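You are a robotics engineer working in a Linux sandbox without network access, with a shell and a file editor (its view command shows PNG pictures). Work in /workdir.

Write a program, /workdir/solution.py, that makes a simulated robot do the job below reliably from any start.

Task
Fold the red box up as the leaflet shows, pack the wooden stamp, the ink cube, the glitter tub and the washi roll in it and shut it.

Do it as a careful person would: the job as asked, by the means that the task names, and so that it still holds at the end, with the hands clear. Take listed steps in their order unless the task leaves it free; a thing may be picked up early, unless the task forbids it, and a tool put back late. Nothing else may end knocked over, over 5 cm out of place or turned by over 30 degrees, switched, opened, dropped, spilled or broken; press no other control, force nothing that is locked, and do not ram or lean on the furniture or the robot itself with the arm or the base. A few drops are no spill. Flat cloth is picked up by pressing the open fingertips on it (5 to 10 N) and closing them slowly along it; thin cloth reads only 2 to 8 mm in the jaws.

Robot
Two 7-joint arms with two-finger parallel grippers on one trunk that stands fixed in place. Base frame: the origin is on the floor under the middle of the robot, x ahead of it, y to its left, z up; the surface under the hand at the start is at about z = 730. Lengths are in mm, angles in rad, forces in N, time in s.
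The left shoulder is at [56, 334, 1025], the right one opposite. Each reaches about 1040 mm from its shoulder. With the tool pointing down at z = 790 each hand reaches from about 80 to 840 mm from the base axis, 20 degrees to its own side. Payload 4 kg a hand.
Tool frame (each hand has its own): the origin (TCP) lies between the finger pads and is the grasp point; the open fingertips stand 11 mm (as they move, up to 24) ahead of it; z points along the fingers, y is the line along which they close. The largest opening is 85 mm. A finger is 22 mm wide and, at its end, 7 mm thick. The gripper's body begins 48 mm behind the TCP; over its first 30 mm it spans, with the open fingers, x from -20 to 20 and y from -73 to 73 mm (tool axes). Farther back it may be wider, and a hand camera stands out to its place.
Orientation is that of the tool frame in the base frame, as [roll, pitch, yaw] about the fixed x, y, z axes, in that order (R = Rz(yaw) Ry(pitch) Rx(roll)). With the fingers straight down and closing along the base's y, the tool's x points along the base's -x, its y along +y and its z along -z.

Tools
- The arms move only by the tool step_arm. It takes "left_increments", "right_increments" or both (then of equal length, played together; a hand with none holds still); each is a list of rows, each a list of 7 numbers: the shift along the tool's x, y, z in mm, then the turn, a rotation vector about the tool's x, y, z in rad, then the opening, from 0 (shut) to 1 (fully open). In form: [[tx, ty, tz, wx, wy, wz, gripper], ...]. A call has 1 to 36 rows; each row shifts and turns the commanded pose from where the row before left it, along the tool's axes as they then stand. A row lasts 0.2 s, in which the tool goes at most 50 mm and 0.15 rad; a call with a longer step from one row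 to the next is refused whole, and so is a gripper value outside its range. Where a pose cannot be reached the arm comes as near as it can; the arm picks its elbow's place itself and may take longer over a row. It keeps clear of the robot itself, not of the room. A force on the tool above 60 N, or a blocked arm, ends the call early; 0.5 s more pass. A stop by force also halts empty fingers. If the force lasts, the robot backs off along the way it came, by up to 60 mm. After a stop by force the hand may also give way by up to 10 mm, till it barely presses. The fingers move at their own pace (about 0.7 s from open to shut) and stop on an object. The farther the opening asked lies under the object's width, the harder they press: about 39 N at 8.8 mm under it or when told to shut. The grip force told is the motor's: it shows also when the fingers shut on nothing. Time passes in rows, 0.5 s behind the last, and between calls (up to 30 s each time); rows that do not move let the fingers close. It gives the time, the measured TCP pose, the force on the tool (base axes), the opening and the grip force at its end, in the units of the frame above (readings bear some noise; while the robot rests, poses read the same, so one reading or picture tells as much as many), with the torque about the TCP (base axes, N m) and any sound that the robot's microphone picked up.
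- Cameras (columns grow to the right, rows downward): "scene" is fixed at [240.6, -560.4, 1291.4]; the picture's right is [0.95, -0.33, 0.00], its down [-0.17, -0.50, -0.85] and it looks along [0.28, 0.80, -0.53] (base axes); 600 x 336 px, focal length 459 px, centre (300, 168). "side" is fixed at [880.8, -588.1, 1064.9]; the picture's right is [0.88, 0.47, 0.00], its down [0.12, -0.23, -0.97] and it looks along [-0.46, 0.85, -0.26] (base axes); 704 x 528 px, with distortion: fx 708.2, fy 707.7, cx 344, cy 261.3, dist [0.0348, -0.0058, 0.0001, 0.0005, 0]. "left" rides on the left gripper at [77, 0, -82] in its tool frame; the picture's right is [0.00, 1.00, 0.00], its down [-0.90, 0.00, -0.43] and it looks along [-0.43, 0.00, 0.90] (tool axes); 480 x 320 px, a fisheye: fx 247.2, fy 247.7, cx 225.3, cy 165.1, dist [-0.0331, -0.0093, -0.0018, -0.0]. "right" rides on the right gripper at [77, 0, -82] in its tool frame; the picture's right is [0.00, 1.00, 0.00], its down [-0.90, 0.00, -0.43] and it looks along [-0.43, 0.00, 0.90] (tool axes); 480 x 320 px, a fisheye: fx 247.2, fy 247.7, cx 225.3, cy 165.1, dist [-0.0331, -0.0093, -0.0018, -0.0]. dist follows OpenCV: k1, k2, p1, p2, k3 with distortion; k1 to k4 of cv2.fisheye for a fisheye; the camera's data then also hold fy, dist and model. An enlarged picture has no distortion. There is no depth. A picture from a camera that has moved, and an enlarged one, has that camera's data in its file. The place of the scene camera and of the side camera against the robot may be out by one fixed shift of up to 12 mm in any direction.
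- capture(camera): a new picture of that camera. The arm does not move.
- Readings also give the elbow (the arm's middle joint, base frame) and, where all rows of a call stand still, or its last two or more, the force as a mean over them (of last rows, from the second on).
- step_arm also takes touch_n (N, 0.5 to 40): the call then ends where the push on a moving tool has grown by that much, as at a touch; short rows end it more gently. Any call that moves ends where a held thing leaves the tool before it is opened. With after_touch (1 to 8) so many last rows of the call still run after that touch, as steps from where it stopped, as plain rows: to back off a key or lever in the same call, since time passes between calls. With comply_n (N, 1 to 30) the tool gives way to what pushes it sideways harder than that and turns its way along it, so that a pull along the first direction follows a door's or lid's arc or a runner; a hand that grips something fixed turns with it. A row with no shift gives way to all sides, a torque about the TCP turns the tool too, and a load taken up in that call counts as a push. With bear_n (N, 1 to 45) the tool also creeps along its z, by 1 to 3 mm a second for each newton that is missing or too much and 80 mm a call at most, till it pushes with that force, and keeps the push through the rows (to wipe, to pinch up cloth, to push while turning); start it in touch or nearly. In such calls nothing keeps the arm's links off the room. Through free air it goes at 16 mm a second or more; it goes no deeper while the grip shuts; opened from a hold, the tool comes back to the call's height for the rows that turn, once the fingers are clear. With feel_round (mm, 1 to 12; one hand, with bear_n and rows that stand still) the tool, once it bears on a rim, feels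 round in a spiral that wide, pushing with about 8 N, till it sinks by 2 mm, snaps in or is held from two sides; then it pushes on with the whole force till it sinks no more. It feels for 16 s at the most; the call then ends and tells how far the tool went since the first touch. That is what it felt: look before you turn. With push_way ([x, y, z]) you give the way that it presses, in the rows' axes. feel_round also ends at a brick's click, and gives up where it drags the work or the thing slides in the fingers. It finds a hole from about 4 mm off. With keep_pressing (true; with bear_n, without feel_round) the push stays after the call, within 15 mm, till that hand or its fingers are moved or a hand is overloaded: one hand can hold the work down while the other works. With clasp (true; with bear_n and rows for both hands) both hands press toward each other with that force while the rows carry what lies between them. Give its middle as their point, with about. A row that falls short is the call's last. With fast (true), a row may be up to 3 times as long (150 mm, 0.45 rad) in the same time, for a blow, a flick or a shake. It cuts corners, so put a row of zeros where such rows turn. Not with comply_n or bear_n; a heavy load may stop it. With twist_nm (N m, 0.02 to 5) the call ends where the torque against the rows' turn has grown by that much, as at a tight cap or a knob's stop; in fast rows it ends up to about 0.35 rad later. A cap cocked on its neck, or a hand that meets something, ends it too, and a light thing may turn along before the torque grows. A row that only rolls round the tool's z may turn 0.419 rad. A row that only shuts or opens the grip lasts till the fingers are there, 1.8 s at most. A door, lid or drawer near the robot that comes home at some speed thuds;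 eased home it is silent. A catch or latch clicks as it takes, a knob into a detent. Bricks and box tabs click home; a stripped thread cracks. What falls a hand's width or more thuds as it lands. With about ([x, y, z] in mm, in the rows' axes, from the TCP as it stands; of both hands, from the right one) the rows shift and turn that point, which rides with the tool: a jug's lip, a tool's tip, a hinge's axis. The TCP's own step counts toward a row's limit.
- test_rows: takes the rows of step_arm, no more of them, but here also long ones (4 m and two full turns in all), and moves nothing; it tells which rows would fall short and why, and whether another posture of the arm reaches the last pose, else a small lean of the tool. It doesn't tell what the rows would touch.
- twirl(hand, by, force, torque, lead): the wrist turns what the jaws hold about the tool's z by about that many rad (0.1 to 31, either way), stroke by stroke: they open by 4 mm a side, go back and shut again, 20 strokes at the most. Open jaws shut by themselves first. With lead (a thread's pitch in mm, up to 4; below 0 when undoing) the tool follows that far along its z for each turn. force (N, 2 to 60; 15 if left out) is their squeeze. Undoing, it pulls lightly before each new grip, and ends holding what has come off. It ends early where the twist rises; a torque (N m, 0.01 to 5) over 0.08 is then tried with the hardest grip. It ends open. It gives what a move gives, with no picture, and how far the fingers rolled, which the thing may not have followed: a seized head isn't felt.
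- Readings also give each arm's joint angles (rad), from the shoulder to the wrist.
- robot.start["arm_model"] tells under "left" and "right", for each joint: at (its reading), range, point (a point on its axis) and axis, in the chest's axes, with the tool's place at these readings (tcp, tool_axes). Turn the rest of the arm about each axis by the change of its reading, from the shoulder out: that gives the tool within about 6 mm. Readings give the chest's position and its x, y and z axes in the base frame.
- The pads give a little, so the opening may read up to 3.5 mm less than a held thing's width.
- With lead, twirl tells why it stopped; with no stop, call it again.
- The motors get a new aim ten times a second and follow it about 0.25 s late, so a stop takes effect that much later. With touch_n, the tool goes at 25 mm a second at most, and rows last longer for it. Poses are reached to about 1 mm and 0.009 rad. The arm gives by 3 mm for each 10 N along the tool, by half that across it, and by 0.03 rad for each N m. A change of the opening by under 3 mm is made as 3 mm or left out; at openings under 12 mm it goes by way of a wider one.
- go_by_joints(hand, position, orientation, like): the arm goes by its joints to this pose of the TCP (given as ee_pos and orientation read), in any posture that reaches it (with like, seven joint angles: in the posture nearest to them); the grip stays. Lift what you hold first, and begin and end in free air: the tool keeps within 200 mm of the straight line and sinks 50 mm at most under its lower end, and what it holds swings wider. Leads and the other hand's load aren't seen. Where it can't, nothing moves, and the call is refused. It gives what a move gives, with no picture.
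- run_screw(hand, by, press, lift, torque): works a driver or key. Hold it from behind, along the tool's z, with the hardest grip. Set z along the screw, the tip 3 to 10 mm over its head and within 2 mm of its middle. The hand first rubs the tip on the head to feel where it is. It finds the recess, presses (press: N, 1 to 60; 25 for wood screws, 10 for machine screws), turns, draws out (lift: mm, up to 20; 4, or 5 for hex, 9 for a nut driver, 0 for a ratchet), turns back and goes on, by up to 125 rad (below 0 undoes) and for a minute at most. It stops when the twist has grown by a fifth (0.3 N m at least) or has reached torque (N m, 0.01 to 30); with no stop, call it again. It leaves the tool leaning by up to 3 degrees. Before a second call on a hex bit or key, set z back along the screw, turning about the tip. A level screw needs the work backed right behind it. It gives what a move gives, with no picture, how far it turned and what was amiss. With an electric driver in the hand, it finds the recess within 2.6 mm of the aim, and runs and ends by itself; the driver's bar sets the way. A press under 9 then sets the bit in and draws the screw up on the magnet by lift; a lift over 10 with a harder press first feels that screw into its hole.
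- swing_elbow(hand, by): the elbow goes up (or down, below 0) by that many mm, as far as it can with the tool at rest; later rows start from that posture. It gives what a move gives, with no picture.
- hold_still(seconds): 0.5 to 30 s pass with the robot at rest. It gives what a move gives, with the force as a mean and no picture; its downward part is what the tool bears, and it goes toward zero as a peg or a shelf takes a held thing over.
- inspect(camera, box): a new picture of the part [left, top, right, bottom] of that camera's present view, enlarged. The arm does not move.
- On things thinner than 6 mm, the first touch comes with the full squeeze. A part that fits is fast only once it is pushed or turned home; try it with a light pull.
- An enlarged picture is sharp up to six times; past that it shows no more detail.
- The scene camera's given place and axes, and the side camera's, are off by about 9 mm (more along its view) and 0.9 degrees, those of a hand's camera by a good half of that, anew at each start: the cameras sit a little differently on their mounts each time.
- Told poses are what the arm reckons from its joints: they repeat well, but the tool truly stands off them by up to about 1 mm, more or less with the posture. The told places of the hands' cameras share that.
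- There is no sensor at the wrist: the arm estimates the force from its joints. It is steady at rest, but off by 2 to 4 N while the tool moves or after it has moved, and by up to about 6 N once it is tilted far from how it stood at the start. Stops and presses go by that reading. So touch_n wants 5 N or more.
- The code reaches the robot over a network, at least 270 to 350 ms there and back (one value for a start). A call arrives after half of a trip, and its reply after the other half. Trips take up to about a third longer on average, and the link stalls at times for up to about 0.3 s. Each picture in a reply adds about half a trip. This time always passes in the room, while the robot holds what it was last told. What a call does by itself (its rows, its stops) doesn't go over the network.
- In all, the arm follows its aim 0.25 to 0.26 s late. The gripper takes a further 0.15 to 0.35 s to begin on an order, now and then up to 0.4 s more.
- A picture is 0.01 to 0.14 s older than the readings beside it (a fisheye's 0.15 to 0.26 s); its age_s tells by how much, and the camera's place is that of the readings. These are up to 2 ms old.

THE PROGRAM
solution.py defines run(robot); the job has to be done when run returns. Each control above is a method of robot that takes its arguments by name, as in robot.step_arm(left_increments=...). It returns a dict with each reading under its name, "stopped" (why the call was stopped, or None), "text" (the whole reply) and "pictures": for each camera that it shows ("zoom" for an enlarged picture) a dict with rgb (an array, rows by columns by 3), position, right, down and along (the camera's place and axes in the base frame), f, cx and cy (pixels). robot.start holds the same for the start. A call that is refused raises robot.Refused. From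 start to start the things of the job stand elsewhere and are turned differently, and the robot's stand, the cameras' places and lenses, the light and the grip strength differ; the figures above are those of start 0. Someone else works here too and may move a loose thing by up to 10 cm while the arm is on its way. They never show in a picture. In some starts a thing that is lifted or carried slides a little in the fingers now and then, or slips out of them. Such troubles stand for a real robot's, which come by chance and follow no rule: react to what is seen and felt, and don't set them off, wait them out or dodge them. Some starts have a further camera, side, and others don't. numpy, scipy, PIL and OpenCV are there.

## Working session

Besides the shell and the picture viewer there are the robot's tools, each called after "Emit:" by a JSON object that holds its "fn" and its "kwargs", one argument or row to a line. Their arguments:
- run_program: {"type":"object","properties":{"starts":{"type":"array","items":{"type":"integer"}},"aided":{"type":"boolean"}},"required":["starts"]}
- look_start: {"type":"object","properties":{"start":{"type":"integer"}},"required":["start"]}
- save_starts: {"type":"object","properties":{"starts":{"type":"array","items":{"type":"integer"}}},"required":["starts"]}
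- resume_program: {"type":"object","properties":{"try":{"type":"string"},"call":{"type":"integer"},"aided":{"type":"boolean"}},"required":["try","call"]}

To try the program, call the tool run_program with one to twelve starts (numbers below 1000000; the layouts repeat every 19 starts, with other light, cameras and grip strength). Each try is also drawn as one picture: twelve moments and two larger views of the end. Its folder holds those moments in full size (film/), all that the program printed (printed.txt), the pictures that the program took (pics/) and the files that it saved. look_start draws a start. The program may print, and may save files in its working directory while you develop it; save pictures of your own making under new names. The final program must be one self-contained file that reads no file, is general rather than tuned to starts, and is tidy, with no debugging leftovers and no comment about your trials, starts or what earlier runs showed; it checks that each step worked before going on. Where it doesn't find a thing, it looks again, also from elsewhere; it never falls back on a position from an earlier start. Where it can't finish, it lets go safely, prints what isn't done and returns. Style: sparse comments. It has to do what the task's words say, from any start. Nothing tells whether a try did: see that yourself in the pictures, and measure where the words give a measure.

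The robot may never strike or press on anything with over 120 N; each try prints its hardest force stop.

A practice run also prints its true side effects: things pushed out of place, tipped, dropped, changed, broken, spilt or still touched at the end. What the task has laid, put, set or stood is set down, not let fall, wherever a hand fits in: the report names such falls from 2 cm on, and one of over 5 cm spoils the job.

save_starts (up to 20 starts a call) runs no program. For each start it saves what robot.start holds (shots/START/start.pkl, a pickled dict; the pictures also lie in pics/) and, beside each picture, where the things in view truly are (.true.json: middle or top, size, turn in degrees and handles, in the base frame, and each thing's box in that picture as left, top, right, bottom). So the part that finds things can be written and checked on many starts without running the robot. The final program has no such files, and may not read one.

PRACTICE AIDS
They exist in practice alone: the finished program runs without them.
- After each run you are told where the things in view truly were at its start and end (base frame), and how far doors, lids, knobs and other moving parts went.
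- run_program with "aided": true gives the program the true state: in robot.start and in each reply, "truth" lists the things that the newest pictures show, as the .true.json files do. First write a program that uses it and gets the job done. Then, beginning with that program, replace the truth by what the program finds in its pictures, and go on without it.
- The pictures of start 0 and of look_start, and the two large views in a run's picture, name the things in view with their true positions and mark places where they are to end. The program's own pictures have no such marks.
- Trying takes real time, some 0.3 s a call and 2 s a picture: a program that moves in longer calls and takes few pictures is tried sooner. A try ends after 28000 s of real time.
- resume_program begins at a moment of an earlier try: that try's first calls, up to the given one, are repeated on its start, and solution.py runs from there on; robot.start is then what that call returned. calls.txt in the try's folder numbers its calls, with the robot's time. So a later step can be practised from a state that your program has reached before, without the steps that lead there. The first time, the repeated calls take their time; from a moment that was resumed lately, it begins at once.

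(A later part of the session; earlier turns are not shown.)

```bash
cd /workdir && cat src/b_stub.py src/d_dev.py && cat cam.py
```

```text
KINDS = {'wooden stamp': (36, 46, 21), 'ink cube': (34, 34, 19), 'glitter tub': (40, 40, 22), 'washi roll': (42, 42, 20)}
ROUND = ('glitter tub', 'washi roll')
TRAY = ('side', 'front ear', 'back ear', 'front wall', 'wall top', 'inner wall')
PANELS = [(n, 0) for n in ('floor', 'front wall', 'wall top', 'inner wall', 'back wall', 'lid', 'flap')] + [(n, s) for n in ('side', 'front ear', 'back ear', 'wing') for s in (1, -1)]
LOG=[];JOB=[]
def truebox(T,tipped=False):
    P=[];W=[]
    M={'':(0,0),' lid flap':(0,272.4),' inner wall':(0,-150.2),' lid':(0,186.3),' wall top':(0,-123),' front wall':(0,-95.4),' back wall':(0,95.6)}
    for n,v in M.items():
        t=T.get('red box'+n)
        if t and t['centre'][2]<732.5: P.append(v);W.append(t['centre'][:2])
    if not P: return None
    P=np.array(P)@[1,1j];W=np.array(W)@[1,1j]
    r=np.sum((W-W.mean())*np.conj(P-P.mean())) if np.ptp(P.imag)>170 or 'red box' not in T else np.exp(1j*np.radians(T['red box']['yaw']))
    if not abs(r): return None
    r/=abs(r);o=W.mean()-r*P.mean()
    return Frame(o.real,o.imag,np.degrees(np.angle(r)))
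class Eyes:
    def __init__(s,robot):
        s.robot=robot;s.first=[{t['name']:t for t in robot.start['truth']}]
    def snap(s,h):
        r=s.robot.capture(camera=h);T={t['name']:t for t in r['truth']};j=JOB[0]
        LOG.append(dict(cam=h,pic={k:v for k,v in r['pictures'][h].items() if k!='rgb'},png=cv2.imencode('.png',r['pictures'][h]['rgb'])[1],truth=T,folds=dict(j.folds),step=j.step,clock=r['clock'],open=r[h+'_grip_width']))
        j.tell(T);return T
    def merge(s,views): return {k:v for T in views for k,v in T.items()}
    def things(s,views): return {n:Frame(*t['centre'][:2],t['yaw']) for n,t in s.merge(views).items() if n in KINDS and n not in JOB[0].packed}
    def track(s,views,box,folds): return truebox(s.merge(views)) or box
    def find_blank(s,views): return truebox(s.merge(views))
    calibrate=track


import pickle
np.set_printoptions(precision=1,suppress=True)
SHORT={'left front ear':'Lfe','right front ear':'Rfe','left back ear':'Lbe','right back ear':'Rbe','front wall':'FW','inner wall':'IW','wall top':'WT','back wall':'BW','left lid wing':'Lw','right lid wing':'Rw','lid flap':'flap','lid':'lid','left side':'Ls','right side':'Rs'}
_init=Job.__init__
def _i(s,robot):
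    JOB[:]=[s];s.step='';s.old={};s.oldbox=None;_init(s,robot)
def _note(s,*a):
    if a[0]=='==': s.step=a[1];print('\n==',a[1],'t=%.0f'%s.rig.reply['clock'],end=' ')
    else: print('|',*['%.1f'%v if isinstance(v,float) else str(np.round(v).astype(int).tolist()).replace(' ','') if isinstance(v,np.ndarray) else v for v in a],end=' ')
def _tell(s,T):
    now={SHORT[n[8:]]:round(t['now']) for n,t in T.items() if 'now' in t and n[8:] in SHORT}
    ch=[f'{n}={v}' for n,v in now.items() if abs(v-s.old.get(n,0))>1];s.old.update({n:v for n,v in now.items() if abs(v-s.old.get(n,0))>1})
    b=T.get('red box')
    if b:
        p=vec(*b['centre'][:2],b['yaw']%360)
        if s.oldbox is None or abs(p-s.oldbox).max()>3.5: s.oldbox=p;ch.append('box(%d,%d,%d)'%tuple(p))
    if ch: print(*ch,end=' ')
def _peek(s):
    if 'truth' in s.rig.robot.start: s.tell({t['name']:t for h in HANDS for t in s.rig.robot.capture(camera=h)['truth']})
def _dump(s):
    print('\nend t=%.0f'%s.rig.reply['clock']);pickle.dump(LOG,open('log.pkl','wb'))
Job.__init__=_i;Job.note=_note;Job.tell=_tell;Job.peek=_peek;Job.dump=_dump
_call=Rig.call
def _c(s,name,**a):
    why=_call(s,name,**a)
    ex=[l for l in s.reply['text'].split('\n') if l and not l.startswith(('stops so far','clock','left_','right_','chest','left joints','right joints'))]
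    if ex and not ('left the tool' in ex[0] and not s.laden): print('!'+' / '.join(ex)[:160],end=' ')
    return why
Rig.call=_c
import json,cv2,numpy as np
def load(f):
    p=json.load(open(f[:-4]+'.json'))
    for k in ('position','right','down','along'): p[k]=np.array(p[k])
    p['rgb']=cv2.imread(f)[:,:,::-1].copy()
    return p
def project(p,X):
    d=np.asarray(X,float)-p['position']
    x,y,z=d@p['right'],d@p['down'],d@p['along']
    m=p.get('model');k=p.get('dist')
    if m=='fisheye':
        r=np.hypot(x,y)+1e-9;th=np.arctan2(r,z);t=th*(1+k[0]*th**2+k[1]*th**4+k[2]*th**6+k[3]*th**8)
        u,v=t*x/r,t*y/r
    else:
        u,v=x/z,y/z
        if k is not None:
            r2=u*u+v*v;s=1+k[0]*r2+k[1]*r2**2+k[4]*r2**3
            u,v=u*s+2*k[2]*u*v+k[3]*(r2+2*u*u),v*s+k[2]*(r2+2*v*v)+2*k[3]*u*v
    return np.stack([p['cx']+p['f']*u,p['cy']+p.get('fy',p['f'])*v],-1)
def ortho(p,c,yaw,xr,yr,z,s=3):
    xs=np.arange(xr[0],xr[1],1/s);ys=np.arange(yr[1],yr[0],-1/s)
    X,Y=np.meshgrid(xs,ys);a=np.radians(yaw)
    W=np.stack([c[0]+X*np.cos(a)-Y*np.sin(a),c[1]+X*np.sin(a)+Y*np.cos(a),0*X+z],-1)
    uv=project(p,W).astype(np.float32)-0.5
    return cv2.remap(p['rgb'],uv[...,0],uv[...,1],cv2.INTER_CUBIC)
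```

```bash
cd /workdir && cat src/c_job.py
```

```text
# ---------------------------------------------------------------- the job

FRONT, BACK = HANDS
AWAY, TOWARD, ACROSS = (-1, 0), (1, 0), (0, -1)
POSTURES = {
    'far': [0.03, 0.67, -0.75, 1.5, 0.47, 1.17, -0.85],
    'near': [0.06, 0.49, -0.7, 1.75, 0.36, 1.03, 2.25],
    'fork': [0.05, 0.7, 0.3, 1.98, -1.13, 1.12, 1.06],
    'lid': [0.6, 0.6, 0.7, 1.75, -0.7, 1.0, 0.2],
    'middle': [0.4, 0.65, 0.1, 1.7, -0.3, 0.9, 0.1],
    'brace': [0.3, 0.7, 0.0, 1.7, -0.3, 0.9, -1.6],
}
CAMERA = {FRONT: AWAY, BACK: TOWARD}
FINGER_ROOM = [(155, 0), (-155, 0), (140, 215), (-140, 215), (-45, -220), (-45, -270), (0, 330)]
FOOTPRINT = [(-3, 130, 124), (-140, 83, 35), (195, 115, 48), (200, 76, 91)]
SLOTS = [(33, 32), (-33, 32), (33, -27), (-33, -27)]


def drag_path(start, goal):
    """Poses of the blank, turned about its middle; a wide turn is made nearer to the robot."""
    a, b = start.at(0, 55, 0), goal.at(0, 55, 0)
    turn = wrap(goal.yaw - start.yaw)
    keys = [(a, 0), (b, 1)]
    if abs(turn) > 60:
        pivot = vec(415, b[1], TABLE)
        keys[1:1] = [(pivot, 0), (pivot, 1)]
    path = []
    for (p, s), (q, t) in zip(keys, keys[1:]):
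        for k in np.linspace(0, 1, 13):
            yaw = start.yaw + turn * (s + (t - s) * k)
            path.append(Frame(*(p + (q - p) * k - Frame(0, 0, yaw).way(0, 55, 0))[:2], yaw))
    return path


def gap_to_blank(frame, points):
    p = frame.local(points)[..., :2]
    return np.min([np.linalg.norm(np.maximum(abs(p - [0, y]) - half, 0), axis=-1) for y, *half in FOOTPRINT], axis=0)


def room(path, points):
    """Distance of points from all that the blank sweeps and from where the fingers will work."""
    gaps = [gap_to_blank(frame, points) for frame in path] + [gap_to_blank(path[-1], points) - 14]
    gaps += [np.linalg.norm(path[-1].local(points)[..., :2] - spot, axis=-1) - 24 for spot in FINGER_ROOM]
    return np.min(gaps, axis=0)


class Job:
    def __init__(self, robot):
        self.rig, self.eyes = Rig(robot), Eyes(robot)
        self.box = self.bench = None
        self.folds = dict.fromkeys(PANELS, 0.0)
        self.things, self.packed = {}, {}

    # ------------------------------------------------------------ looking

    def locate(self, *hands):
        views = [self.eyes.snap(h) for h in hands or HANDS]
        self.box = self.eyes.track(views, self.box, self.folds)
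        return views

    def rest(self, hand):
        tip = vec(380, SIDE[hand] * 330, TABLE + 260)
        if np.linalg.norm(self.rig.goal[hand][0] - tip) > 5:
            self.rig.rise(hand, 200)
            self.rig.station(hand, tip, 20)

    def survey(self):
        rig = self.rig
        for h, y in zip(HANDS, (250, -170)):
            rig.rise(h, 200)
            rig.station(h, vec(530, y, TABLE + 260), 30)
        views = [self.eyes.snap(h) for h in HANDS]
        self.things.update(self.eyes.things(views))
        return views

    def find_all(self):
        views = self.eyes.first + self.survey()
        self.things = {**self.eyes.things(views), **self.things}
        self.box = self.eyes.find_blank(views)
        self.bench = Frame(np.clip(self.box.x, 465, 505), -45, 180)

    # ------------------------------------------------------------ loose things

    def grasp_for(self, name, hand, near=None):
        """Twist, lean and width of the grasp that is in reach and leaves the fingers most room."""
        thing, (a, b, _) = self.things[name], KINDS[name]
        if name in ROUND:
            choices = [(twist, a) for twist in range(15, 350, 15)]
        else:
            choices = [(twist_of(hand, thing.origin, thing.yaw + 90 * k), (b, a)[k % 2]) for k in range(4)]
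        beyond, rated = max(0, stretch(hand, thing.origin) - 690), []
        for twist, width in choices:
            twist = np.clip(twist, 8, 348)
            bearing = heading(hand, thing.origin, twist)
            lean = np.clip(beyond / 6.2 / (cos(twist) + 1e-6), -18, 18) * (abs(cos(twist)) > 0.3)
            fingers = [Frame(thing.x, thing.y, bearing).at(0, s * (width / 2 + 20), 0) for s in (1, -1)]
            gaps = [np.linalg.norm(f - t.origin) - 42 for n, t in self.things.items() if n != name for f in fingers]
            ahead = thing.x + max(50 * abs(sin(bearing)), 70 * cos(bearing))
            cost = (0.05 * abs(twist - 45) + abs(lean) + 5 * (beyond - 6.2 * lean * cos(twist))
                    + 5 * max(0, 8 - min(gaps, default=8)) + 0.7 * max(0, ahead - max(690, thing.x))
                    + (0 if near is None else 2 * abs(twist - near)))
            rated.append((cost, twist, lean, width))
        return min(rated)[1:]

    def pick(self, name, hand):
        rig = self.rig
        self.rest(HANDS[hand == 'left'])
        rig.rise(hand, 200)
        twist, lean, width = self.grasp_for(name, hand)
        spot = self.things[name].origin
        start = spot + (vec(56, SIDE[hand] * 334, TABLE) - spot) * max(0, 1 - 600 / stretch(hand, spot))
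        rig.station(hand, start + UP * 200, twist)

        def above(height):
            spot = self.things[name].origin
            turn = upright(heading(hand, spot, twist), lean)
            return spot + UP * 8 - turn.apply([0, 0, height]), turn, min(85, width + 28)
        for height in (90, 35):
            rig.move({hand: [above(height)]})
            self.things.update(self.eyes.things([self.eyes.snap(hand)]))
            twist, lean, width = self.grasp_for(name, hand, twist)
        rig.move({hand: [above(28), above(0)]}, step=10)
        rig.go(hand, above(0)[0], opening=width - 5)
        rig.wait(0.5)
        self.note('gripped', name[:3], hand[0], twist, lean, width, rig.width(hand), rig.reply[hand + '_grip_force'])  #DEV
        rig.laden = True
        rig.by(hand, UP * 35, step=10)
        return twist, lean

    def set_down(self, hand, spot, play):
        rig = self.rig
        rig.go(hand, spot + UP * 16, step=12)
        rig.go(hand, spot + UP * 6, step=3)
        self.note('down', rig.width(hand), rig.give(hand))  #DEV
        rig.laden = False
        rig.go(hand, rig.tip(hand), opening=min(85, rig.width(hand) + play))
        rig.wait(0.5)
        rig.by(hand, rig.goal[hand][1].apply([0, 0, -25]), step=8)
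        rig.by(hand, rig.goal[hand][1].apply([0, 0, -85]))

    def parking_for(self, name, path):
        thing = self.things[name].origin
        grid = np.stack(np.meshgrid(np.arange(self.bench.x - 70, 661, 15), np.arange(-520, 361, 15), TABLE), -1)
        grid = grid.reshape(-1, 3)
        for other, t in self.things.items():
            if other != name:
                grid = grid[np.linalg.norm(grid - t.origin, axis=1) > 85]
        options = [(np.linalg.norm(p - thing) + 3 * max(0, max(stretch(h, p), stretch(h, thing)) - 670), h, p)
                   for h in HANDS for p in grid[room(path, grid) > 50] if max(stretch(h, p) + 90, stretch(h, thing)) < 780]
        # With no room on the left, the left hand puts it where the right hand can take it on.
        options += [(1000 + np.linalg.norm(p - self.box.at(0, 190, 0)), 'left', p)
                    for p in grid if max(stretch(h, p) for h in HANDS) < 660 < stretch('right', thing)]
        if not options:
            raise Trouble(f'there is no free place for the {name}')
        return min(options, key=lambda option: option[0])[1:]

    def clear_way(self):
        for _ in range(10):
            path = drag_path(self.box, self.bench)
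            names = [n for n, t in self.things.items() if room(path, t.origin) < np.mean(KINDS[n][:2]) / 2 + 9]
            if not names:
                return
            name = min(names, key=lambda n: self.things[n].y)
            hand, spot = self.parking_for(name, path)
            self.note('park', name, hand, self.things[name].origin, spot)  #DEV
            twist, lean = self.pick(name, hand)
            level = np.clip(twist, 25, 335)
            self.rig.carry(hand, [spot + UP * 43], (twist, level), lean)
            self.set_down(hand, spot, 24)
            self.things[name] = Frame(*spot[:2], heading(hand, spot, level))
            self.things.update(self.eyes.things([self.eyes.snap(hand)]))
        raise Trouble('the table could not be cleared')

    def pack(self):
        rig = self.rig
        for name, slot in zip(sorted(KINDS, key=lambda n: self.things[n].y), SLOTS):
            hand = min(HANDS, key=lambda h: stretch(h, self.things[name].origin))
            twist, lean = self.pick(name, hand)
            box = self.box
            here, stops = box.local(rig.tip(hand)), []
            if here[1] > 80:
                stops = [box.at(min(here[0], -180), here[1], 43), box.at(-180, 40, 43)]
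                here = vec(-180, 40)
            stops += [box.at(*np.clip(here[:2], -135, 135), 72), box.at(*slot, 72)]
            across = min((twist_of(hand, stops[-1], box.yaw + a) for a in (90, 270)), key=lambda t: abs(t - twist))
            rig.carry(hand, stops, (twist, across), lean)
            self.locate(hand)
            self.set_down(hand, self.box.at(*slot, CARD), 10)
            self.packed[name] = self.things.pop(name)
            self.locate(hand)

    # ------------------------------------------------------------ laying the blank

    def drag(self):
        rig, hand = self.rig, FRONT
        self.rest(BACK)
        rig.rise(hand, 200)
        turn = wrap(self.bench.yaw - self.box.yaw)
        rig.station(hand, self.box.at(0, 40, 200), 170 - turn / 2)
        rig.go(hand, self.box.at(0, 40, 120), opening=85)
        self.locate(hand)
        path = drag_path(self.box, self.bench)
        bearing = heading(hand, self.box.at(0, 40, 0), 170 - turn / 2) - self.box.yaw

        def over(frame, z):
            return frame.at(0, 40, z), upright(frame.yaw + bearing), 85
        rig.move({hand: [over(path[0], 40), over(path[0], 8)]}, step=20)
        rig.move({hand: [over(path[0], -3)]}, step=4)
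        rig.move({hand: [over(frame, -3) for frame in path]}, step=15)
        rig.ease(hand, 185)
        self.box = self.bench
        self.locate(hand)

    def lay_blank(self):
        for _ in range(4):
            self.clear_way()
            if np.linalg.norm(self.box.origin - self.bench.origin) < 10 and abs(wrap(self.box.yaw - 180)) < 2.5:
                return
            self.drag()
        raise Trouble('the blank could not be laid straight')

    def calibrate(self):
        rig, views = self.rig, []
        for twists in ((310, 310), (215, 195), (45, 45)):
            for h, y, twist in zip(HANDS, (-90, 200), twists):
                rig.rise(h, 200)
                rig.station(h, self.box.at(0, y, 200), twist)
            views += [self.eyes.snap(h) for h in HANDS]
        rig.swing(FRONT, self.box.at(-60, -100, 180), self.box.tool(AWAY), POSTURES['far'])
        rig.swing(BACK, self.box.at(80, 120, 180), self.box.tool(TOWARD), POSTURES['near'])
        rig.move({FRONT: [(self.box.at(-60, -60, 120), self.box.tool(AWAY), 0)],
                  BACK: [(self.box.at(148, 100, 120), self.box.tool(TOWARD), 0)]})
        views += [self.eyes.snap(h) for h in HANDS]
        self.box = self.eyes.calibrate(views, self.box, self.folds)

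    # ------------------------------------------------------------ folding

    def pry(self, hand, edge, out, turn, half, length, angle):
        """Lifts a flat panel by the finger's friction on its cut edge; returns the hinge as felt."""
        rig = self.rig
        for squeeze in (7, 8, 6, 9):
            rim, way = self.box.at(*edge, 0), self.box.way(*out, 0)
            offset = way * half + UP * tip_drop(turn)
            start = rim + offset + way * 9
            rig.move({hand: [(start + UP * 60, turn, 0), (start + UP * 5, turn, 0)]})
            rig.move({hand: [(start - UP, turn, 0), (start - UP - way * (squeeze + 11), turn, 0)]}, step=5)
            for _ in range(3):
                felt = rig.give(hand) @ way
                if felt > squeeze - 0.7:
                    break
                rig.by(hand, -way * max(2, (squeeze - felt) * 1.4), step=4)
            hinge = rim + way * ((rig.tip(hand) - rim - offset) @ way - length)
            radius = length - squeeze - 1

            def arc(first, last):
                rig.move({hand: [(hinge + offset + way * radius * cos(a)
                                  + UP * (radius * sin(a) + np.interp(a, [0, 15, 90], [-1, 1, 2])), turn, 0)
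                                 for a in np.linspace(first, last, int((last - first) / 6) + 1)]})
            arc(0, 30)
            self.note('pry', felt, (hinge - rim) @ way + length, rig.give(hand) @ way)  #DEV
            if rig.give(hand) @ way > 2:
                arc(30, angle)
                return hinge
            rig.by(hand, UP * 60)
            self.locate()
        raise Trouble('a panel could not be lifted')

    def crease(self, hand, edge, out, turn, length, angle, leaning=None):
        """Folds a panel past upright, since the card springs back."""
        rig = self.rig
        half, wide = (11, 11) if out[0] else (7.5, 13)
        centre = self.pry(hand, edge, out, turn, half, length, 85)
        way, scale = self.box.way(*out, 0), length / 48
        centre = centre + way * half
        rig.move({hand: [(centre + scale * r * (way * cos(a) + UP * sin(a)), turn, 0)
                         for a, r in ((70, 42), (55, 43), (40, 46), (30, 58))]})
        turn = turn if leaning is None else leaning

        def pushing(a):
            if a < 90:
                shift = way * (wide - half + length * cos(a)) + UP * max(3, length * sin(a) - 10)
            else:
                shift = way * (length - 10) * cos(a) + UP * (1.3 + (length - 10) * sin(a))
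            return centre + shift, turn, 0
        rig.move({hand: [(centre + way * (length + 14) + UP * 8 * scale, turn, 0)]
                  + [pushing(a) for a in np.linspace(25, angle, 14)]})
        self.peek()  #DEV
        rig.wait(10)
        rig.move({hand: [pushing(a) for a in np.linspace(angle, 55, 9)] + [(centre + way * 35 + UP * 90, turn, 0)]})

    def fold_sides(self):
        rig = self.rig
        for s, (worker, holder) in ((1, (BACK, FRONT)), (-1, (FRONT, BACK))):
            box = self.box
            turn, leaning = box.tool(CAMERA[worker]), box.tool(CAMERA[holder], -s * 12)
            rig.move({worker: [(box.at(s * 148, 0, 90), turn, 0)], holder: [(box.at(-s * 38, 0, 90), leaning, 0)]})
            self.locate()
            rig.press(holder, self.box.at(-s * 37, 0, 0), leaning, 19)
            self.crease(worker, (s * 129.5, 0), (s, 0), turn, 48, 146)
            rig.ease(holder, 60)
            self.folds['side', s] = 84
            self.locate()

    def fold_ears(self):
        rig = self.rig
        rig.move({FRONT: [(self.box.at(-60, -100, 120), rig.goal[FRONT][1], 0)],
                  BACK: [(self.box.at(100, 110, 120), rig.goal[BACK][1], 0)]})
        for end, (worker, holder), angle in ((1, (BACK, FRONT), 153), (-1, (FRONT, BACK), 150)):
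            turn, leaning = self.box.tool(CAMERA[worker], 0, end * 8), self.box.tool(CAMERA[holder], 0, -end * 20)
            rig.move({worker: [(self.box.at(100, end * 110, 90), turn, 0)],
                      holder: [(self.box.at(0, -end * 28, 90), leaning, 0)]})
            rig.press(holder, self.box.at(0, -end * 28, 0), leaning, 14)
            self.locate()
            for s in (1, -1):
                def pushing(a, z=14):
                    gap = 1.3 + 12 * abs(cos(a)) + 12 * abs(sin(a))
                    return self.box.at(s * (86 - 38 * sin(a) + gap * cos(a)),
                                       end * (68 + 38 * cos(a) + gap * sin(a)), z), turn, 0
                rig.move({worker: [pushing(-15, 90)] + [pushing(a) for a in np.r_[-15:70:7, 70:angle:7j]]})
                self.peek()  #DEV
                rig.wait(10)
                rig.move({worker: [pushing(a) for a in np.linspace(angle, 45, 8)] + [pushing(45, 90)]})
                self.folds['back ear' if end > 0 else 'front ear', s] = 88
                self.locate()
            rig.ease(holder, 60)

    def fold_front(self):
        """Stands the front wall up, rolls the inner wall over the ears and clicks its tabs home."""
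        rig, box, x = self.rig, self.box, -45
        turn, leaning = box.tool(AWAY), box.tool(TOWARD, 0, 24)
        rig.move({FRONT: [(box.at(0, -186, 90), turn, 0)], BACK: [(box.at(0, 42, 90), leaning, 0)]})
        self.locate()
        rig.press(BACK, self.box.at(0, 39, 0), leaning, 19)
        centre = self.pry(FRONT, (0, -172), (0, -1), turn, 7.5, 49, 135)
        rig.wait(1)
        way = self.box.way(0, -1, 0)
        rig.move({FRONT: [(centre + way * (7.5 + r * cos(a)) + UP * r * sin(a), turn, 0)
                          for a, r in ((120, 42), (100, 44), (80, 48), (60, 58), (50, 85))]})
        rig.go(FRONT, self.box.at(x, -170, 150), opening=32)
        self.folds.update({('wall top', 0): 35, ('inner wall', 0): 35})
        self.locate()
        box = self.box

        def fork(y, z, lean, opening=32):
            return box.at(x, y + cos(lean) * opening / 2, z + sin(lean) * opening / 2), box.tool(AWAY, 0, -lean), opening

        def arc(a):
            return fork(-71.5 - 44 * cos(a) - 1.3 * sin(a), max(6, 1.3 + 44 * sin(a) - 1.3 * cos(a)),
                        np.interp(a, [0, 50, 90], [45, 40, 15]))
        rig.swing(FRONT, *fork(-175, 130, 45)[:2], POSTURES['fork'])
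        rig.move({FRONT: [fork(-178, 50, 45), fork(-178, 7, 45)]})
        rig.move({FRONT: [fork(-125, 6, 45)]}, step=10)
        self.peek()  #DEV
        rig.move({FRONT: [arc(a) for a in np.linspace(5, 90, 12)] + [fork(-72.3, 28, 0), fork(-72.3, 20, 0, 18)]}, step=6)
        self.peek()  #DEV
        rig.go(FRONT, box.at(x, -67, 20), turn, 0, step=4)
        rig.wait(1)
        self.note('pinch', rig.width(FRONT), box.local(rig.tip(FRONT)), rig.clicks)  #DEV
        rig.ease(BACK, 60)
        box = self.box = Frame(*box.at(0, box.local(rig.tip(FRONT))[1] + 68.3, 0)[:2], box.yaw)
        rig.move({BACK: [(box.at(*p), leaning, 0) for p in ((40, 20, 80), (60, -68, 80), (60, -68, 62))]})
        rig.grip(FRONT, 14)
        rig.go(FRONT, box.at(x, -68, 9), step=5)
        rig.grip(FRONT, 9.5)
        rig.go(BACK, box.at(60, -66, 36), step=4)
        rig.grip(FRONT, 8)
        self.note('lock', rig.width(FRONT), rig.clicks)  #DEV
        rig.ease(BACK, 30)
        rig.by(BACK, box.way(0, 150, 40))
        rig.grip(FRONT, 35)
        rig.by(FRONT, UP * 140)
        rig.grip(FRONT, 0)
        self.folds.update({key: 89.5 for key in PANELS if key[0] in TRAY})
        self.locate()
        if rig.clicks < 2:
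            raise Trouble('the tabs of the front wall did not click home')

    def fold_back(self):
        """Pins the back wall to the table and rocks the tray up against it."""
        rig, box = self.rig, self.box
        turn, leaning = box.tool(AWAY, 0, -15), box.tool(AWAY, 0, 40)
        rig.go(BACK, box.at(0, 230, 150))
        rig.swing(BACK, box.at(0, 140, 150), box.tool(AWAY, 0, 20), POSTURES['lid'])
        rig.swing(FRONT, box.at(0, -95, 150), turn, POSTURES['middle'])
        self.locate()
        rig.go(BACK, self.box.at(0, 104, 70), leaning)
        rig.press(BACK, self.box.at(0, 104, 0), leaning, 22)
        self.locate()
        box = self.box

        def pushing(a, squeeze=6, z=12):
            y, u = squeeze - 144.3, z - 1.3
            return box.at(0, 71.5 + y * cos(a) + u * sin(a) - np.interp(a, [60, 90], [7.2, 3]),
                          u * cos(a) - y * sin(a) - 0.6), turn, 0
        rig.move({FRONT: [pushing(0, -12, 70), pushing(0, -12)]})
        rig.move({FRONT: [pushing(0)]}, step=5)
        rig.move({FRONT: [pushing(a) for a in np.r_[2.5:20:2.5, 20:89:17j]]}, step=8)
        self.peek()  #DEV
        rig.wait(2)
        rig.move({FRONT: [pushing(a) for a in np.linspace(89, 42, 10)] + [pushing(42, -8), pushing(42, -30)]}, step=10)
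        rig.go(FRONT, box.at(0, -110, 190))
        rig.ease(BACK)
        rig.move({BACK: [(box.at(0, y, z), box.tool(AWAY, 0, lean), 0)
                         for y, z, lean in ((106, 25, 15), (112, 60, 5), (120, 90, 0))]}, step=12)
        rig.move({BACK: [(box.at(0, y, z), box.tool(AWAY), 0) for y, z in ((120, 200), (300, 200), (330, 130))]})
        rig.go(FRONT, box.at(0, 60, 190))
        self.folds.update({('back wall', 0): 39, ('floor', 0): 39})
        self.locate()

    def fold_lid(self):
        rig = self.rig
        turn, leaning = self.box.tool(AWAY), self.box.tool(AWAY, 0, -30)
        rig.move({FRONT: [(self.box.at(0, 110, 150), leaning, 0), (self.box.at(0, 150, 80), leaning, 0)]})
        rig.go(FRONT, self.box.at(0, 165, 12), step=12)
        rig.press(FRONT, self.box.at(0, 165, 0), leaning, 22)
        for key, edge, out, angle, stays in ((('wing', 1), (114.5, 215), (1, 0), 157, 92),
                                             (('wing', -1), (-114.5, 215), (-1, 0), 157, 92),
                                             (('flap', 0), (0, 291), (0, 1), 123, 71)):
            across = (self.box.local(rig.tip(BACK))[0], edge[0] + 18 * out[0])
            rig.move({BACK: [(self.box.at(x, 270, 110), turn, 0) for x in across]})
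            self.locate()
            self.crease(BACK, edge, out, turn, 38, angle, self.box.tool(AWAY, 0, 12 * out[1]))
            self.folds[key] = stays
        rig.go(BACK, self.box.at(0, 330, 120), turn)
        self.locate()
        box = self.box
        rig.ease(FRONT)
        rig.move({FRONT: [(box.at(0, 66 + 99 * cos(a), 6 + 99 * sin(a)), leaning, 0) for a in np.linspace(10, 85, 10)]
                  + [(box.at(0, y, z), box.tool(AWAY, 0, lean), 0)
                     for y, z, lean in ((10, 90, -10), (0, 60, -5), (0, 6, 0))]}, step=8)
        rig.by(FRONT, UP * 150)
        self.folds['floor', 0] = 0
        self.locate()

    def shut_lid(self):
        """One hand braces the tray and tucks the flap in; the other brings the lid over."""
        rig = self.rig
        self.rest(FRONT)
        self.rest(BACK)
        rig.swing(BACK, self.box.at(0, 330, 220), self.box.tool(AWAY), POSTURES['lid'])
        rig.swing(FRONT, self.box.at(0, -78, 160), self.box.tool(ACROSS, 0, -8), POSTURES['brace'])
        rig.move({FRONT: [(self.box.at(0, -30, 140), self.box.tool(ACROSS, 0, -8), 50)],
                  BACK: [(self.box.at(0, 330, 120), self.box.tool(AWAY), 0)]})
        self.locate()
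        box = self.box
        pushing, spanning = box.tool(AWAY, 0, 35), box.tool(AWAY, 0, 30)

        def edge(y, z, lean):
            return box.at(0, y - 11 * cos(lean), z - 11 * sin(lean)), box.tool(ACROSS, 0, -lean), 50

        def on_lid(a, r=72):
            return box.at(0, 71.5 - r * sin(a) + 9 * cos(a), 49.3 + r * cos(a) + 6 * sin(a)), pushing, 0

        def span(a, opening=85):
            y = max(0, 71.5 - 77 * sin(a))
            z = 49.3 + ((71.5 - y) * cos(a) + 1.3) / sin(a)
            return box.at(0, y + opening / 2 * cos(30), z - opening / 2 * sin(30)), spanning, opening
        rig.move({FRONT: [edge(-67, 100, 18), edge(-67, 61, 18)]})
        rig.move({FRONT: [edge(-67, 42, 18)]}, step=5)
        rig.go(BACK, box.at(0, 310, 15), pushing)
        rig.move({BACK: [(box.at(0, *p), pushing, 0) for p in ((200, 20), (135, 15), (110, 25), (80, 35))]}, step=12)
        self.peek()  #DEV
        rig.move({BACK: [on_lid(10, 30), on_lid(20), on_lid(35), on_lid(48)]}, step=10)
        rig.move({BACK: [span(50, opening) for opening in np.linspace(14, 85, 12)] + [span(a) for a in (54, 58, 61)]})
        self.peek()  #DEV
        rig.move({FRONT: [edge(-67, 56, 18), edge(-85, 64, 14)]}, step=5)
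        rig.move({BACK: [span(a) for a in (64, 66, 68)]})
        rig.move({FRONT: [edge(y, z, 12) for y, z in ((-76, 64), (-70, 59.5), (-64, 56.5), (-58, 55))]}, step=3)
        self.peek()  #DEV
        rig.move({BACK: [span(a) for a in (70, 72, 74, 76, 77)]})
        rig.move({FRONT: [edge(-64, 55, 12)], BACK: [span(78), span(81)]}, step=3)
        rig.move({FRONT: [edge(-100, 70, 12)]})
        rig.by(BACK, box.way(0, 12, 5), step=5)
        rig.by(BACK, box.way(0, 10, 60))
        self.folds.update({('back wall', 0): 87, ('lid', 0): 83, ('flap', 0): 93})
        self.locate()
        box = self.box
        rig.move({BACK: [(box.at(0, -40, z), box.tool(AWAY, 0, 15), 0) for z in (130, 85)], FRONT: [edge(-170, 120, 0)]})
        rig.go(BACK, box.at(0, -44, 50), step=4)
        rig.wait(5)
        rig.ease(BACK, 100)
        rig.go(BACK, box.at(-40, 150, 170), box.tool(AWAY))
        self.folds.update({('lid', 0): 93, ('flap', 0): 86})
        self.locate()

    def work(self):
        for step in (self.find_all, self.lay_blank, self.calibrate, self.fold_sides, self.fold_ears, self.fold_front,
                     self.fold_back, self.fold_lid, self.pack, self.shut_lid):
            self.note('==', step.__name__)  #DEV
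            step()


def run(robot):
    job = Job(robot)
    try:
        job.work()
    except (Trouble, robot.Refused) as trouble:
        print('Not done:', trouble)
    finally:  #DEV
        job.dump()  #DEV
```

```bash
cd /workdir && cat src/a_rig.py src/b_stub.py src/c_job.py src/d_dev.py > solution.py
```

```text
(no output)
```

Emit:
{"fn": "run_program", "kwargs": {
  "starts": [0,9,11],
  "aided": true
}}

```text
start 0: the program crashed; ended at 6 s after 3 calls; force stops 0; side effects: none; picture: runs/036_start0/film.png
truly, at the start (base frame, mm): red box middle [486.0, 173.0, 731.0], turned 177.0 degrees; wooden stamp middle [658.0, -48.0, 740.0], turned -124.0 degrees; red box inside top [486.0, 171.0, 733.0], turned 177.0 degrees; ink cube middle [593.0, -132.0, 739.0], turned -83.0 degrees; glitter tub middle [643.0, 343.0, 741.0], turned -142.0 degrees; washi roll middle [588.0, 46.0, 743.0], turned -158.0 degrees; red box lid flap middle [473.0, -99.0, 731.0], turned to 0.0 degrees (shut 90.0, open 0.0); red box inner wall middle [493.0, 323.0, 731.0], turned to -0.0 degrees (shut 90.0, open 0.0); red box lid middle [477.0, -13.0, 731.0], turned to 0.0 degrees (shut 90.0, open 0.0); red box wall top middle [492.0, 296.0, 731.0], turned to -0.0 degrees (shut 90.0, open 0.0); red box right lid wing middle [382.0, -12.0, 731.0], turned to 0.0 degrees (shut 90.0, open 0.0); red box front wall middle [491.0, 268.0, 731.0], turned to -0.0 degrees (shut 90.0, open 0.0); red box left lid wing middle [572.0, -21.0, 731.0], turned to -0.0 degrees (shut 90.0, open 0.0); red box left front ear middle [596.0, 265.0, 731.0], turned to -0.0 degrees (shut 90.0, open 0.0); red box right front ear middle [385.0, 275.0, 731.0], turned to -0.0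 degrees (shut 90.0, open 0.0); red box back wall middle [482.0, 77.0, 731.0], turned to -0.0 degrees (shut 90.0, open 0.0)
truly, at the end (base frame, mm): red box middle [486.0, 173.0, 731.0], turned 177.0 degrees; wooden stamp middle [658.0, -48.0, 740.0], turned -124.0 degrees; red box inside top [486.0, 171.0, 733.0], turned 177.0 degrees; ink cube middle [593.0, -132.0, 739.0], turned -83.0 degrees; glitter tub middle [643.0, 343.0, 741.0], turned -142.0 degrees; washi roll middle [588.0, 46.0, 743.0], turned -158.0 degrees; red box front wall middle [491.0, 268.0, 731.0], turned to -0.0 degrees (shut 90.0, open 0.0); red box wall top middle [492.0, 296.0, 731.0], turned to -0.0 degrees (shut 90.0, open 0.0); red box left front ear middle [596.0, 265.0, 731.0], turned to -0.0 degrees (shut 90.0, open 0.0); red box inner wall middle [493.0, 323.0, 731.0], turned to -0.0 degrees (shut 90.0, open 0.0); red box lid flap middle [473.0, -99.0, 731.0], turned to 0.0 degrees (shut 90.0, open 0.0); red box left side middle [592.0, 168.0, 731.0], turned to -0.0 degrees (shut 90.0, open 0.0); red box right front ear middle [385.0, 275.0, 731.0], turned to -0.0 degrees (shut 90.0, open 0.0); red box left lid wing middle [572.0, -21.0, 731.0], turned to -0.0 degrees (shut 90.0, open 0.0); red box lid middle [477.0, -13.0, 731.0], turned to 0.0 degrees (shut 90.0, open 0.0); red box right side middle [381.0, 178.0, 731.0], turned to -0.0 degrees (shut 90.0, open 0.0)
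truly, parts that move: red box lid flap turns from 90 (shut) to 0 (open) degrees: 0 at the start, 0 to 0 on the way, 0 at the end; red box inner wall turns from 90 (shut) to 0 (open) degrees: -0 at the start, -0 to -0 on the way, -0 at the end; red box lid turns from 90 (shut) to 0 (open) degrees: 0 at the start, 0 to 0 on the way, 0 at the end; red box wall top turns from 90 (shut) to 0 (open) degrees: -0 at the start, -0 to -0 on the way, -0 at the end; red box right lid wing turns from 90 (shut) to 0 (open) degrees: 0 at the start, 0 to 0 on the way, 0 at the end; red box front wall turns from 90 (shut) to 0 (open) degrees: -0 at the start, -0 to -0 on the way, -0 at the end; red box left lid wing turns from 90 (shut) to 0 (open) degrees: -0 at the start, -0 to -0 on the way, -0 at the end; red box left front ear turns from 90 (shut) to 0 (open) degrees: -0 at the start, -0 to -0 on the way, -0 at the end

== find_all t=0 
end t=6
Traceback (most recent call last):
  File "solution.py", line 759, in run
    job.work()
    ~~~~~~~~^^
  File "solution.py", line 753, in work
    step()
    ~~~~^^
  File "solution.py", line 340, in find_all
    views = self.eyes.first + self.survey()
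                              ~~~~~~~~~~~^^
  File "solution.py", line 335, in survey
    views = [self.eyes.snap(h) for h in HANDS]
             ~~~~~~~~~~~~~~^^^
  File "solution.py", line 257, in snap
    LOG.append(dict(cam=h,pic={k:v for k,v in r['pictures'][h].items() if k!='rgb'},png=cv2.imencode('.png',r['pictures'][h]['rgb'])[1],truth=T,folds=dict(j.folds),step=j.step,clock=r['clock'],open=r[h+'_grip_width']))
                                                                                                                                                                                      ~^^^^^^^^^
KeyError: 'clock'

start 9: the program crashed; ended at 6 s after 3 calls; force stops 0; side effects: none; picture: runs/036_start9/film.png
truly, at the start (base frame, mm): red box middle [400.0, -18.0, 732.0], turned 26.0 degrees; wooden stamp middle [634.0, -118.0, 740.0], turned -117.0 degrees; red box inside top [400.0, -17.0, 733.0], turned 26.0 degrees; ink cube middle [662.0, 179.0, 739.0], turned -138.0 degrees; glitter tub middle [553.0, 283.0, 741.0], turned -158.0 degrees; washi roll middle [507.0, 183.0, 740.0], turned 65.0 degrees; red box inner wall middle [465.0, -153.0, 732.0], turned to 0.0 degrees (shut 90.0, open 0.0); red box wall top middle [454.0, -129.0, 732.0], turned to 0.0 degrees (shut 90.0, open 0.0); red box front wall middle [442.0, -104.0, 732.0], turned to -0.0 degrees (shut 90.0, open 0.0); red box right front ear middle [538.0, -60.0, 732.0], turned to -0.0 degrees (shut 90.0, open 0.0); red box left front ear middle [348.0, -152.0, 732.0], turned to -0.0 degrees (shut 90.0, open 0.0); red box right side middle [495.0, 28.0, 732.0], turned to -0.0 degrees (shut 90.0, open 0.0); red box right lid wing middle [404.0, 194.0,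 731.0], turned to 0.0 degrees (shut 90.0, open 0.0); red box left side middle [305.0, -64.0, 732.0], turned to -0.0 degrees (shut 90.0, open 0.0); red box right back ear middle [454.0, 113.0, 732.0], turned to -0.0 degrees (shut 90.0, open 0.0); box leaflet middle [814.0, -30.0, 863.0], turned -91.0 degrees
truly, at the end (base frame, mm): red box middle [400.0, -18.0, 732.0], turned 26.0 degrees; wooden stamp middle [634.0, -118.0, 740.0], turned -117.0 degrees; red box inside top [400.0, -17.0, 733.0], turned 26.0 degrees; ink cube middle [662.0, 179.0, 739.0], turned -138.0 degrees; glitter tub middle [553.0, 283.0, 741.0], turned -158.0 degrees; washi roll middle [507.0, 183.0, 740.0], turned 65.0 degrees; red box inner wall middle [465.0, -153.0, 732.0], turned to 0.0 degrees (shut 90.0, open 0.0); red box wall top middle [454.0, -129.0, 732.0], turned to 0.0 degrees (shut 90.0, open 0.0); red box front wall middle [442.0, -104.0, 732.0], turned to -0.0 degrees (shut 90.0, open 0.0); red box right front ear middle [538.0, -60.0, 732.0], turned to -0.0 degrees (shut 90.0, open 0.0); red box right lid wing middle [404.0, 194.0, 731.0], turned to 0.0 degrees (shut 90.0, open 0.0); red box right back ear middle [454.0, 113.0, 732.0], turned to -0.0 degrees (shut 90.0, open 0.0); red box left front ear middle [348.0, -152.0, 732.0], turned to -0.0 degrees (shut 90.0, open 0.0); red box right side middle [495.0, 28.0, 732.0], turned to -0.0 degrees (shut 90.0, open 0.0); red box lid middle [319.0, 150.0, 731.0], turned to 0.1 degrees (shut 90.0, open 0.0); box leaflet middle [814.0, -30.0, 863.0], turned -91.0 degrees
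truly, parts that move: red box inner wall turns from 90 (shut) to 0 (open) degrees: 0 at the start, 0 to 0 on the way, 0 at the end; red box wall top turns from 90 (shut) to 0 (open) degrees: 0 at the start, 0 to 0 on the way, 0 at the end; red box front wall turns from 90 (shut) to 0 (open) degrees: -0 at the start, -0 to -0 on the way, -0 at the end; red box right front ear turns from 90 (shut) to 0 (open) degrees: -0 at the start, -0 to -0 on the way, -0 at the end; red box left front ear turns from 90 (shut) to 0 (open) degrees: -0 at the start, -0 to -0 on the way, -0 at the end; red box right side turns from 90 (shut) to 0 (open) degrees: -0 at the start, -0 to -0 on the way, -0 at the end; red box right lid wing turns from 90 (shut) to 0 (open) degrees: 0 at the start, 0 to 0 on the way, 0 at the end; red box left side turns from 90 (shut) to 0 (open) degrees: -0 at the start, -0 to -0 on the way, -0 at the end

== find_all t=0 
end t=6
Traceback (most recent call last):
  File "solution.py", line 759, in run
    job.work()
    ~~~~~~~~^^
  File "solution.py", line 753, in work
    step()
    ~~~~^^
  File "solution.py", line 340, in find_all
    views = self.eyes.first + self.survey()
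                              ~~~~~~~~~~~^^
  File "solution.py", line 335, in survey
    views = [self.eyes.snap(h) for h in HANDS]
             ~~~~~~~~~~~~~~^^^
  File "solution.py", line 257, in snap
    LOG.append(dict(cam=h,pic={k:v for k,v in r['pictures'][h].items() if k!='rgb'},png=cv2.imencode('.png',r['pictures'][h]['rgb'])[1],truth=T,folds=dict(j.folds),step=j.step,clock=r['clock'],open=r[h+'_grip_width']))
                                                                                                                                                                                      ~^^^^^^^^^
KeyError: 'clock'

start 11: the program crashed; ended at 19 s after 3 calls; force stops 0; side effects: none; picture: runs/036_start11/film.png
truly, at the start (base frame, mm): red box middle [487.0, 1.0, 731.0], turned -149.0 degrees; wooden stamp middle [621.0, -169.0, 743.0], turned -174.0 degrees; red box inside top [488.0, 0.0, 733.0], turned -149.0 degrees; ink cube middle [694.0, 205.0, 739.0], turned -29.0 degrees; glitter tub middle [579.0, 205.0, 741.0], turned -166.0 degrees; washi roll middle [609.0, 276.0, 740.0], turned 50.0 degrees; red box back wall middle [536.0, -81.0, 731.0], turned to -0.0 degrees (shut 90.0, open 0.0); red box lid middle [583.0, -159.0, 731.0], turned to 0.0 degrees (shut 90.0, open 0.0); red box right back ear middle [446.0, -135.0, 731.0], turned to 0.0 degrees (shut 90.0, open 0.0); red box right lid wing middle [503.0, -210.0, 731.0], turned to 0.0 degrees (shut 90.0, open 0.0); red box left back ear middle [627.0, -26.0, 731.0], turned to 0.0 degrees (shut 90.0, open 0.0); red box left lid wing middle [666.0, -112.0, 731.0], turned to 0.0 degrees (shut 90.0, open 0.0); red box lid flap middle [627.0, -232.0, 731.0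], turned to 0.0 degrees (shut 90.0, open 0.0); red box right side middle [397.0, -53.0, 731.0], turned to -0.0 degrees (shut 90.0, open 0.0); red box left side middle [578.0, 56.0, 731.0], turned to 0.0 degrees (shut 90.0, open 0.0); red box front wall middle [438.0, 83.0, 731.0], turned to -0.0 degrees (shut 90.0, open 0.0)
truly, at the end (base frame, mm): red box middle [487.0, 1.0, 731.0], turned -149.0 degrees; wooden stamp middle [621.0, -169.0, 743.0], turned -174.0 degrees; red box inside top [488.0, 0.0, 733.0], turned -149.0 degrees; ink cube middle [694.0, 205.0, 739.0], turned -29.0 degrees; glitter tub middle [579.0, 205.0, 741.0], turned -166.0 degrees; washi roll middle [609.0, 276.0, 740.0], turned 50.0 degrees; red box right lid wing middle [503.0, -210.0, 731.0], turned to 0.0 degrees (shut 90.0, open 0.0); red box lid middle [583.0, -159.0, 731.0], turned to 0.0 degrees (shut 90.0, open 0.0); red box back wall middle [536.0, -81.0, 731.0], turned to -0.0 degrees (shut 90.0, open 0.0); red box right back ear middle [446.0, -135.0, 731.0], turned to 0.0 degrees (shut 90.0, open 0.0); red box left front ear middle [527.0, 139.0, 731.0], turned to -0.0 degrees (shut 90.0, open 0.0); red box lid flap middle [627.0, -232.0, 731.0], turned to 0.0 degrees (shut 90.0, open 0.0); red box left lid wing middle [666.0, -112.0, 731.0], turned to 0.0 degrees (shut 90.0, open 0.0); red box inner wall middle [410.0, 130.0, 731.0], turned to 0.0 degrees (shut 90.0, open 0.0); red box left back ear middle [627.0, -26.0, 731.0], turned to 0.0 degrees (shut 90.0, open 0.0); red box right side middle [397.0, -53.0, 731.0], turned to -0.0 degrees (shut 90.0, open 0.0)
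truly, parts that move: red box back wall turns from 90 (shut) to 0 (open) degrees: -0 at the start, -0 to -0 on the way, -0 at the end; red box lid turns from 90 (shut) to 0 (open) degrees: 0 at the start, 0 to 0 on the way, 0 at the end; red box right back ear turns from 90 (shut) to 0 (open) degrees: 0 at the start, 0 to 0 on the way, 0 at the end; red box right lid wing turns from 90 (shut) to 0 (open) degrees: 0 at the start, 0 to 0 on the way, 0 at the end; red box left back ear turns from 90 (shut) to 0 (open) degrees: 0 at the start, 0 to 0 on the way, 0 at the end; red box left lid wing turns from 90 (shut) to 0 (open) degrees: 0 at the start, 0 to 0 on the way, 0 at the end; red box lid flap turns from 90 (shut) to 0 (open) degrees: 0 at the start, 0 to 0 on the way, 0 at the end; red box right side turns from 90 (shut) to 0 (open) degrees: -0 at the start, -0 to -0 on the way, -0 at the end

== find_all t=0 
end t=18
Traceback (most recent call last):
  File "solution.py", line 759, in run
    job.work()
    ~~~~~~~~^^
  File "solution.py", line 753, in work
    step()
    ~~~~^^
  File "solution.py", line 340, in find_all
    views = self.eyes.first + self.survey()
                              ~~~~~~~~~~~^^
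  File "solution.py", line 335, in survey
    views = [self.eyes.snap(h) for h in HANDS]
             ~~~~~~~~~~~~~~^^^
  File "solution.py", line 257, in snap
    LOG.append(dict(cam=h,pic={k:v for k,v in r['pictures'][h].items() if k!='rgb'},png=cv2.imencode('.png',r['pictures'][h]['rgb'])[1],truth=T,folds=dict(j.folds),step=j.step,clock=r['clock'],open=r[h+'_grip_width']))
                                                                                                                                                                                      ~^^^^^^^^^
KeyError: 'clock'
```

```bash
cd /workdir && sed -i "s/clock=r\['clock'\],open=r\[h+'_grip_width'\]/clock=j.rig.reply['clock'],open=j.rig.width(h),poses={k:(j.rig.reply[k+'_ee_pos'],j.rig.reply[k+'_orientation'],j.rig.width(k)) for k in HANDS},keys=list(r)/" src/b_stub.py && cat src/a_rig.py src/b_stub.py src/c_job.py src/d_dev.py > solution.py && python dry.py "[0]" | tail -5
```

```text
  fold_front: hand (12, 'llink3', 'rlink3') arms 57 y -516..407 xmax 636 lim 0.47 q6 0.31 q4 1.30 err 0.0 t 378
  fold_back: hand (49, 'lfinger', 'rlink3') arms 182 y -605..298 xmax 633 lim 0.16 q6 0.53 q4 1.29 err 0.0 t 427
  fold_lid: hand (18, 'rbody', 'llink3') arms 130 y -478..249 xmax 728 lim 0.16 q6 0.37 q4 1.25 err 0.0 t 538
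  pack: hand (181, 'lmodule', 'rlink3') arms 184 y -498..406 xmax 736 lim 0.25 q6 0.61 q4 0.94 err 0.0 t 663
  shut_lid: hand (40, 'rlink3', 'lblock') arms 131 y -597..400 xmax 628 lim 0.25 q6 0.54 q4 1.14 err 0.0 t 729
```

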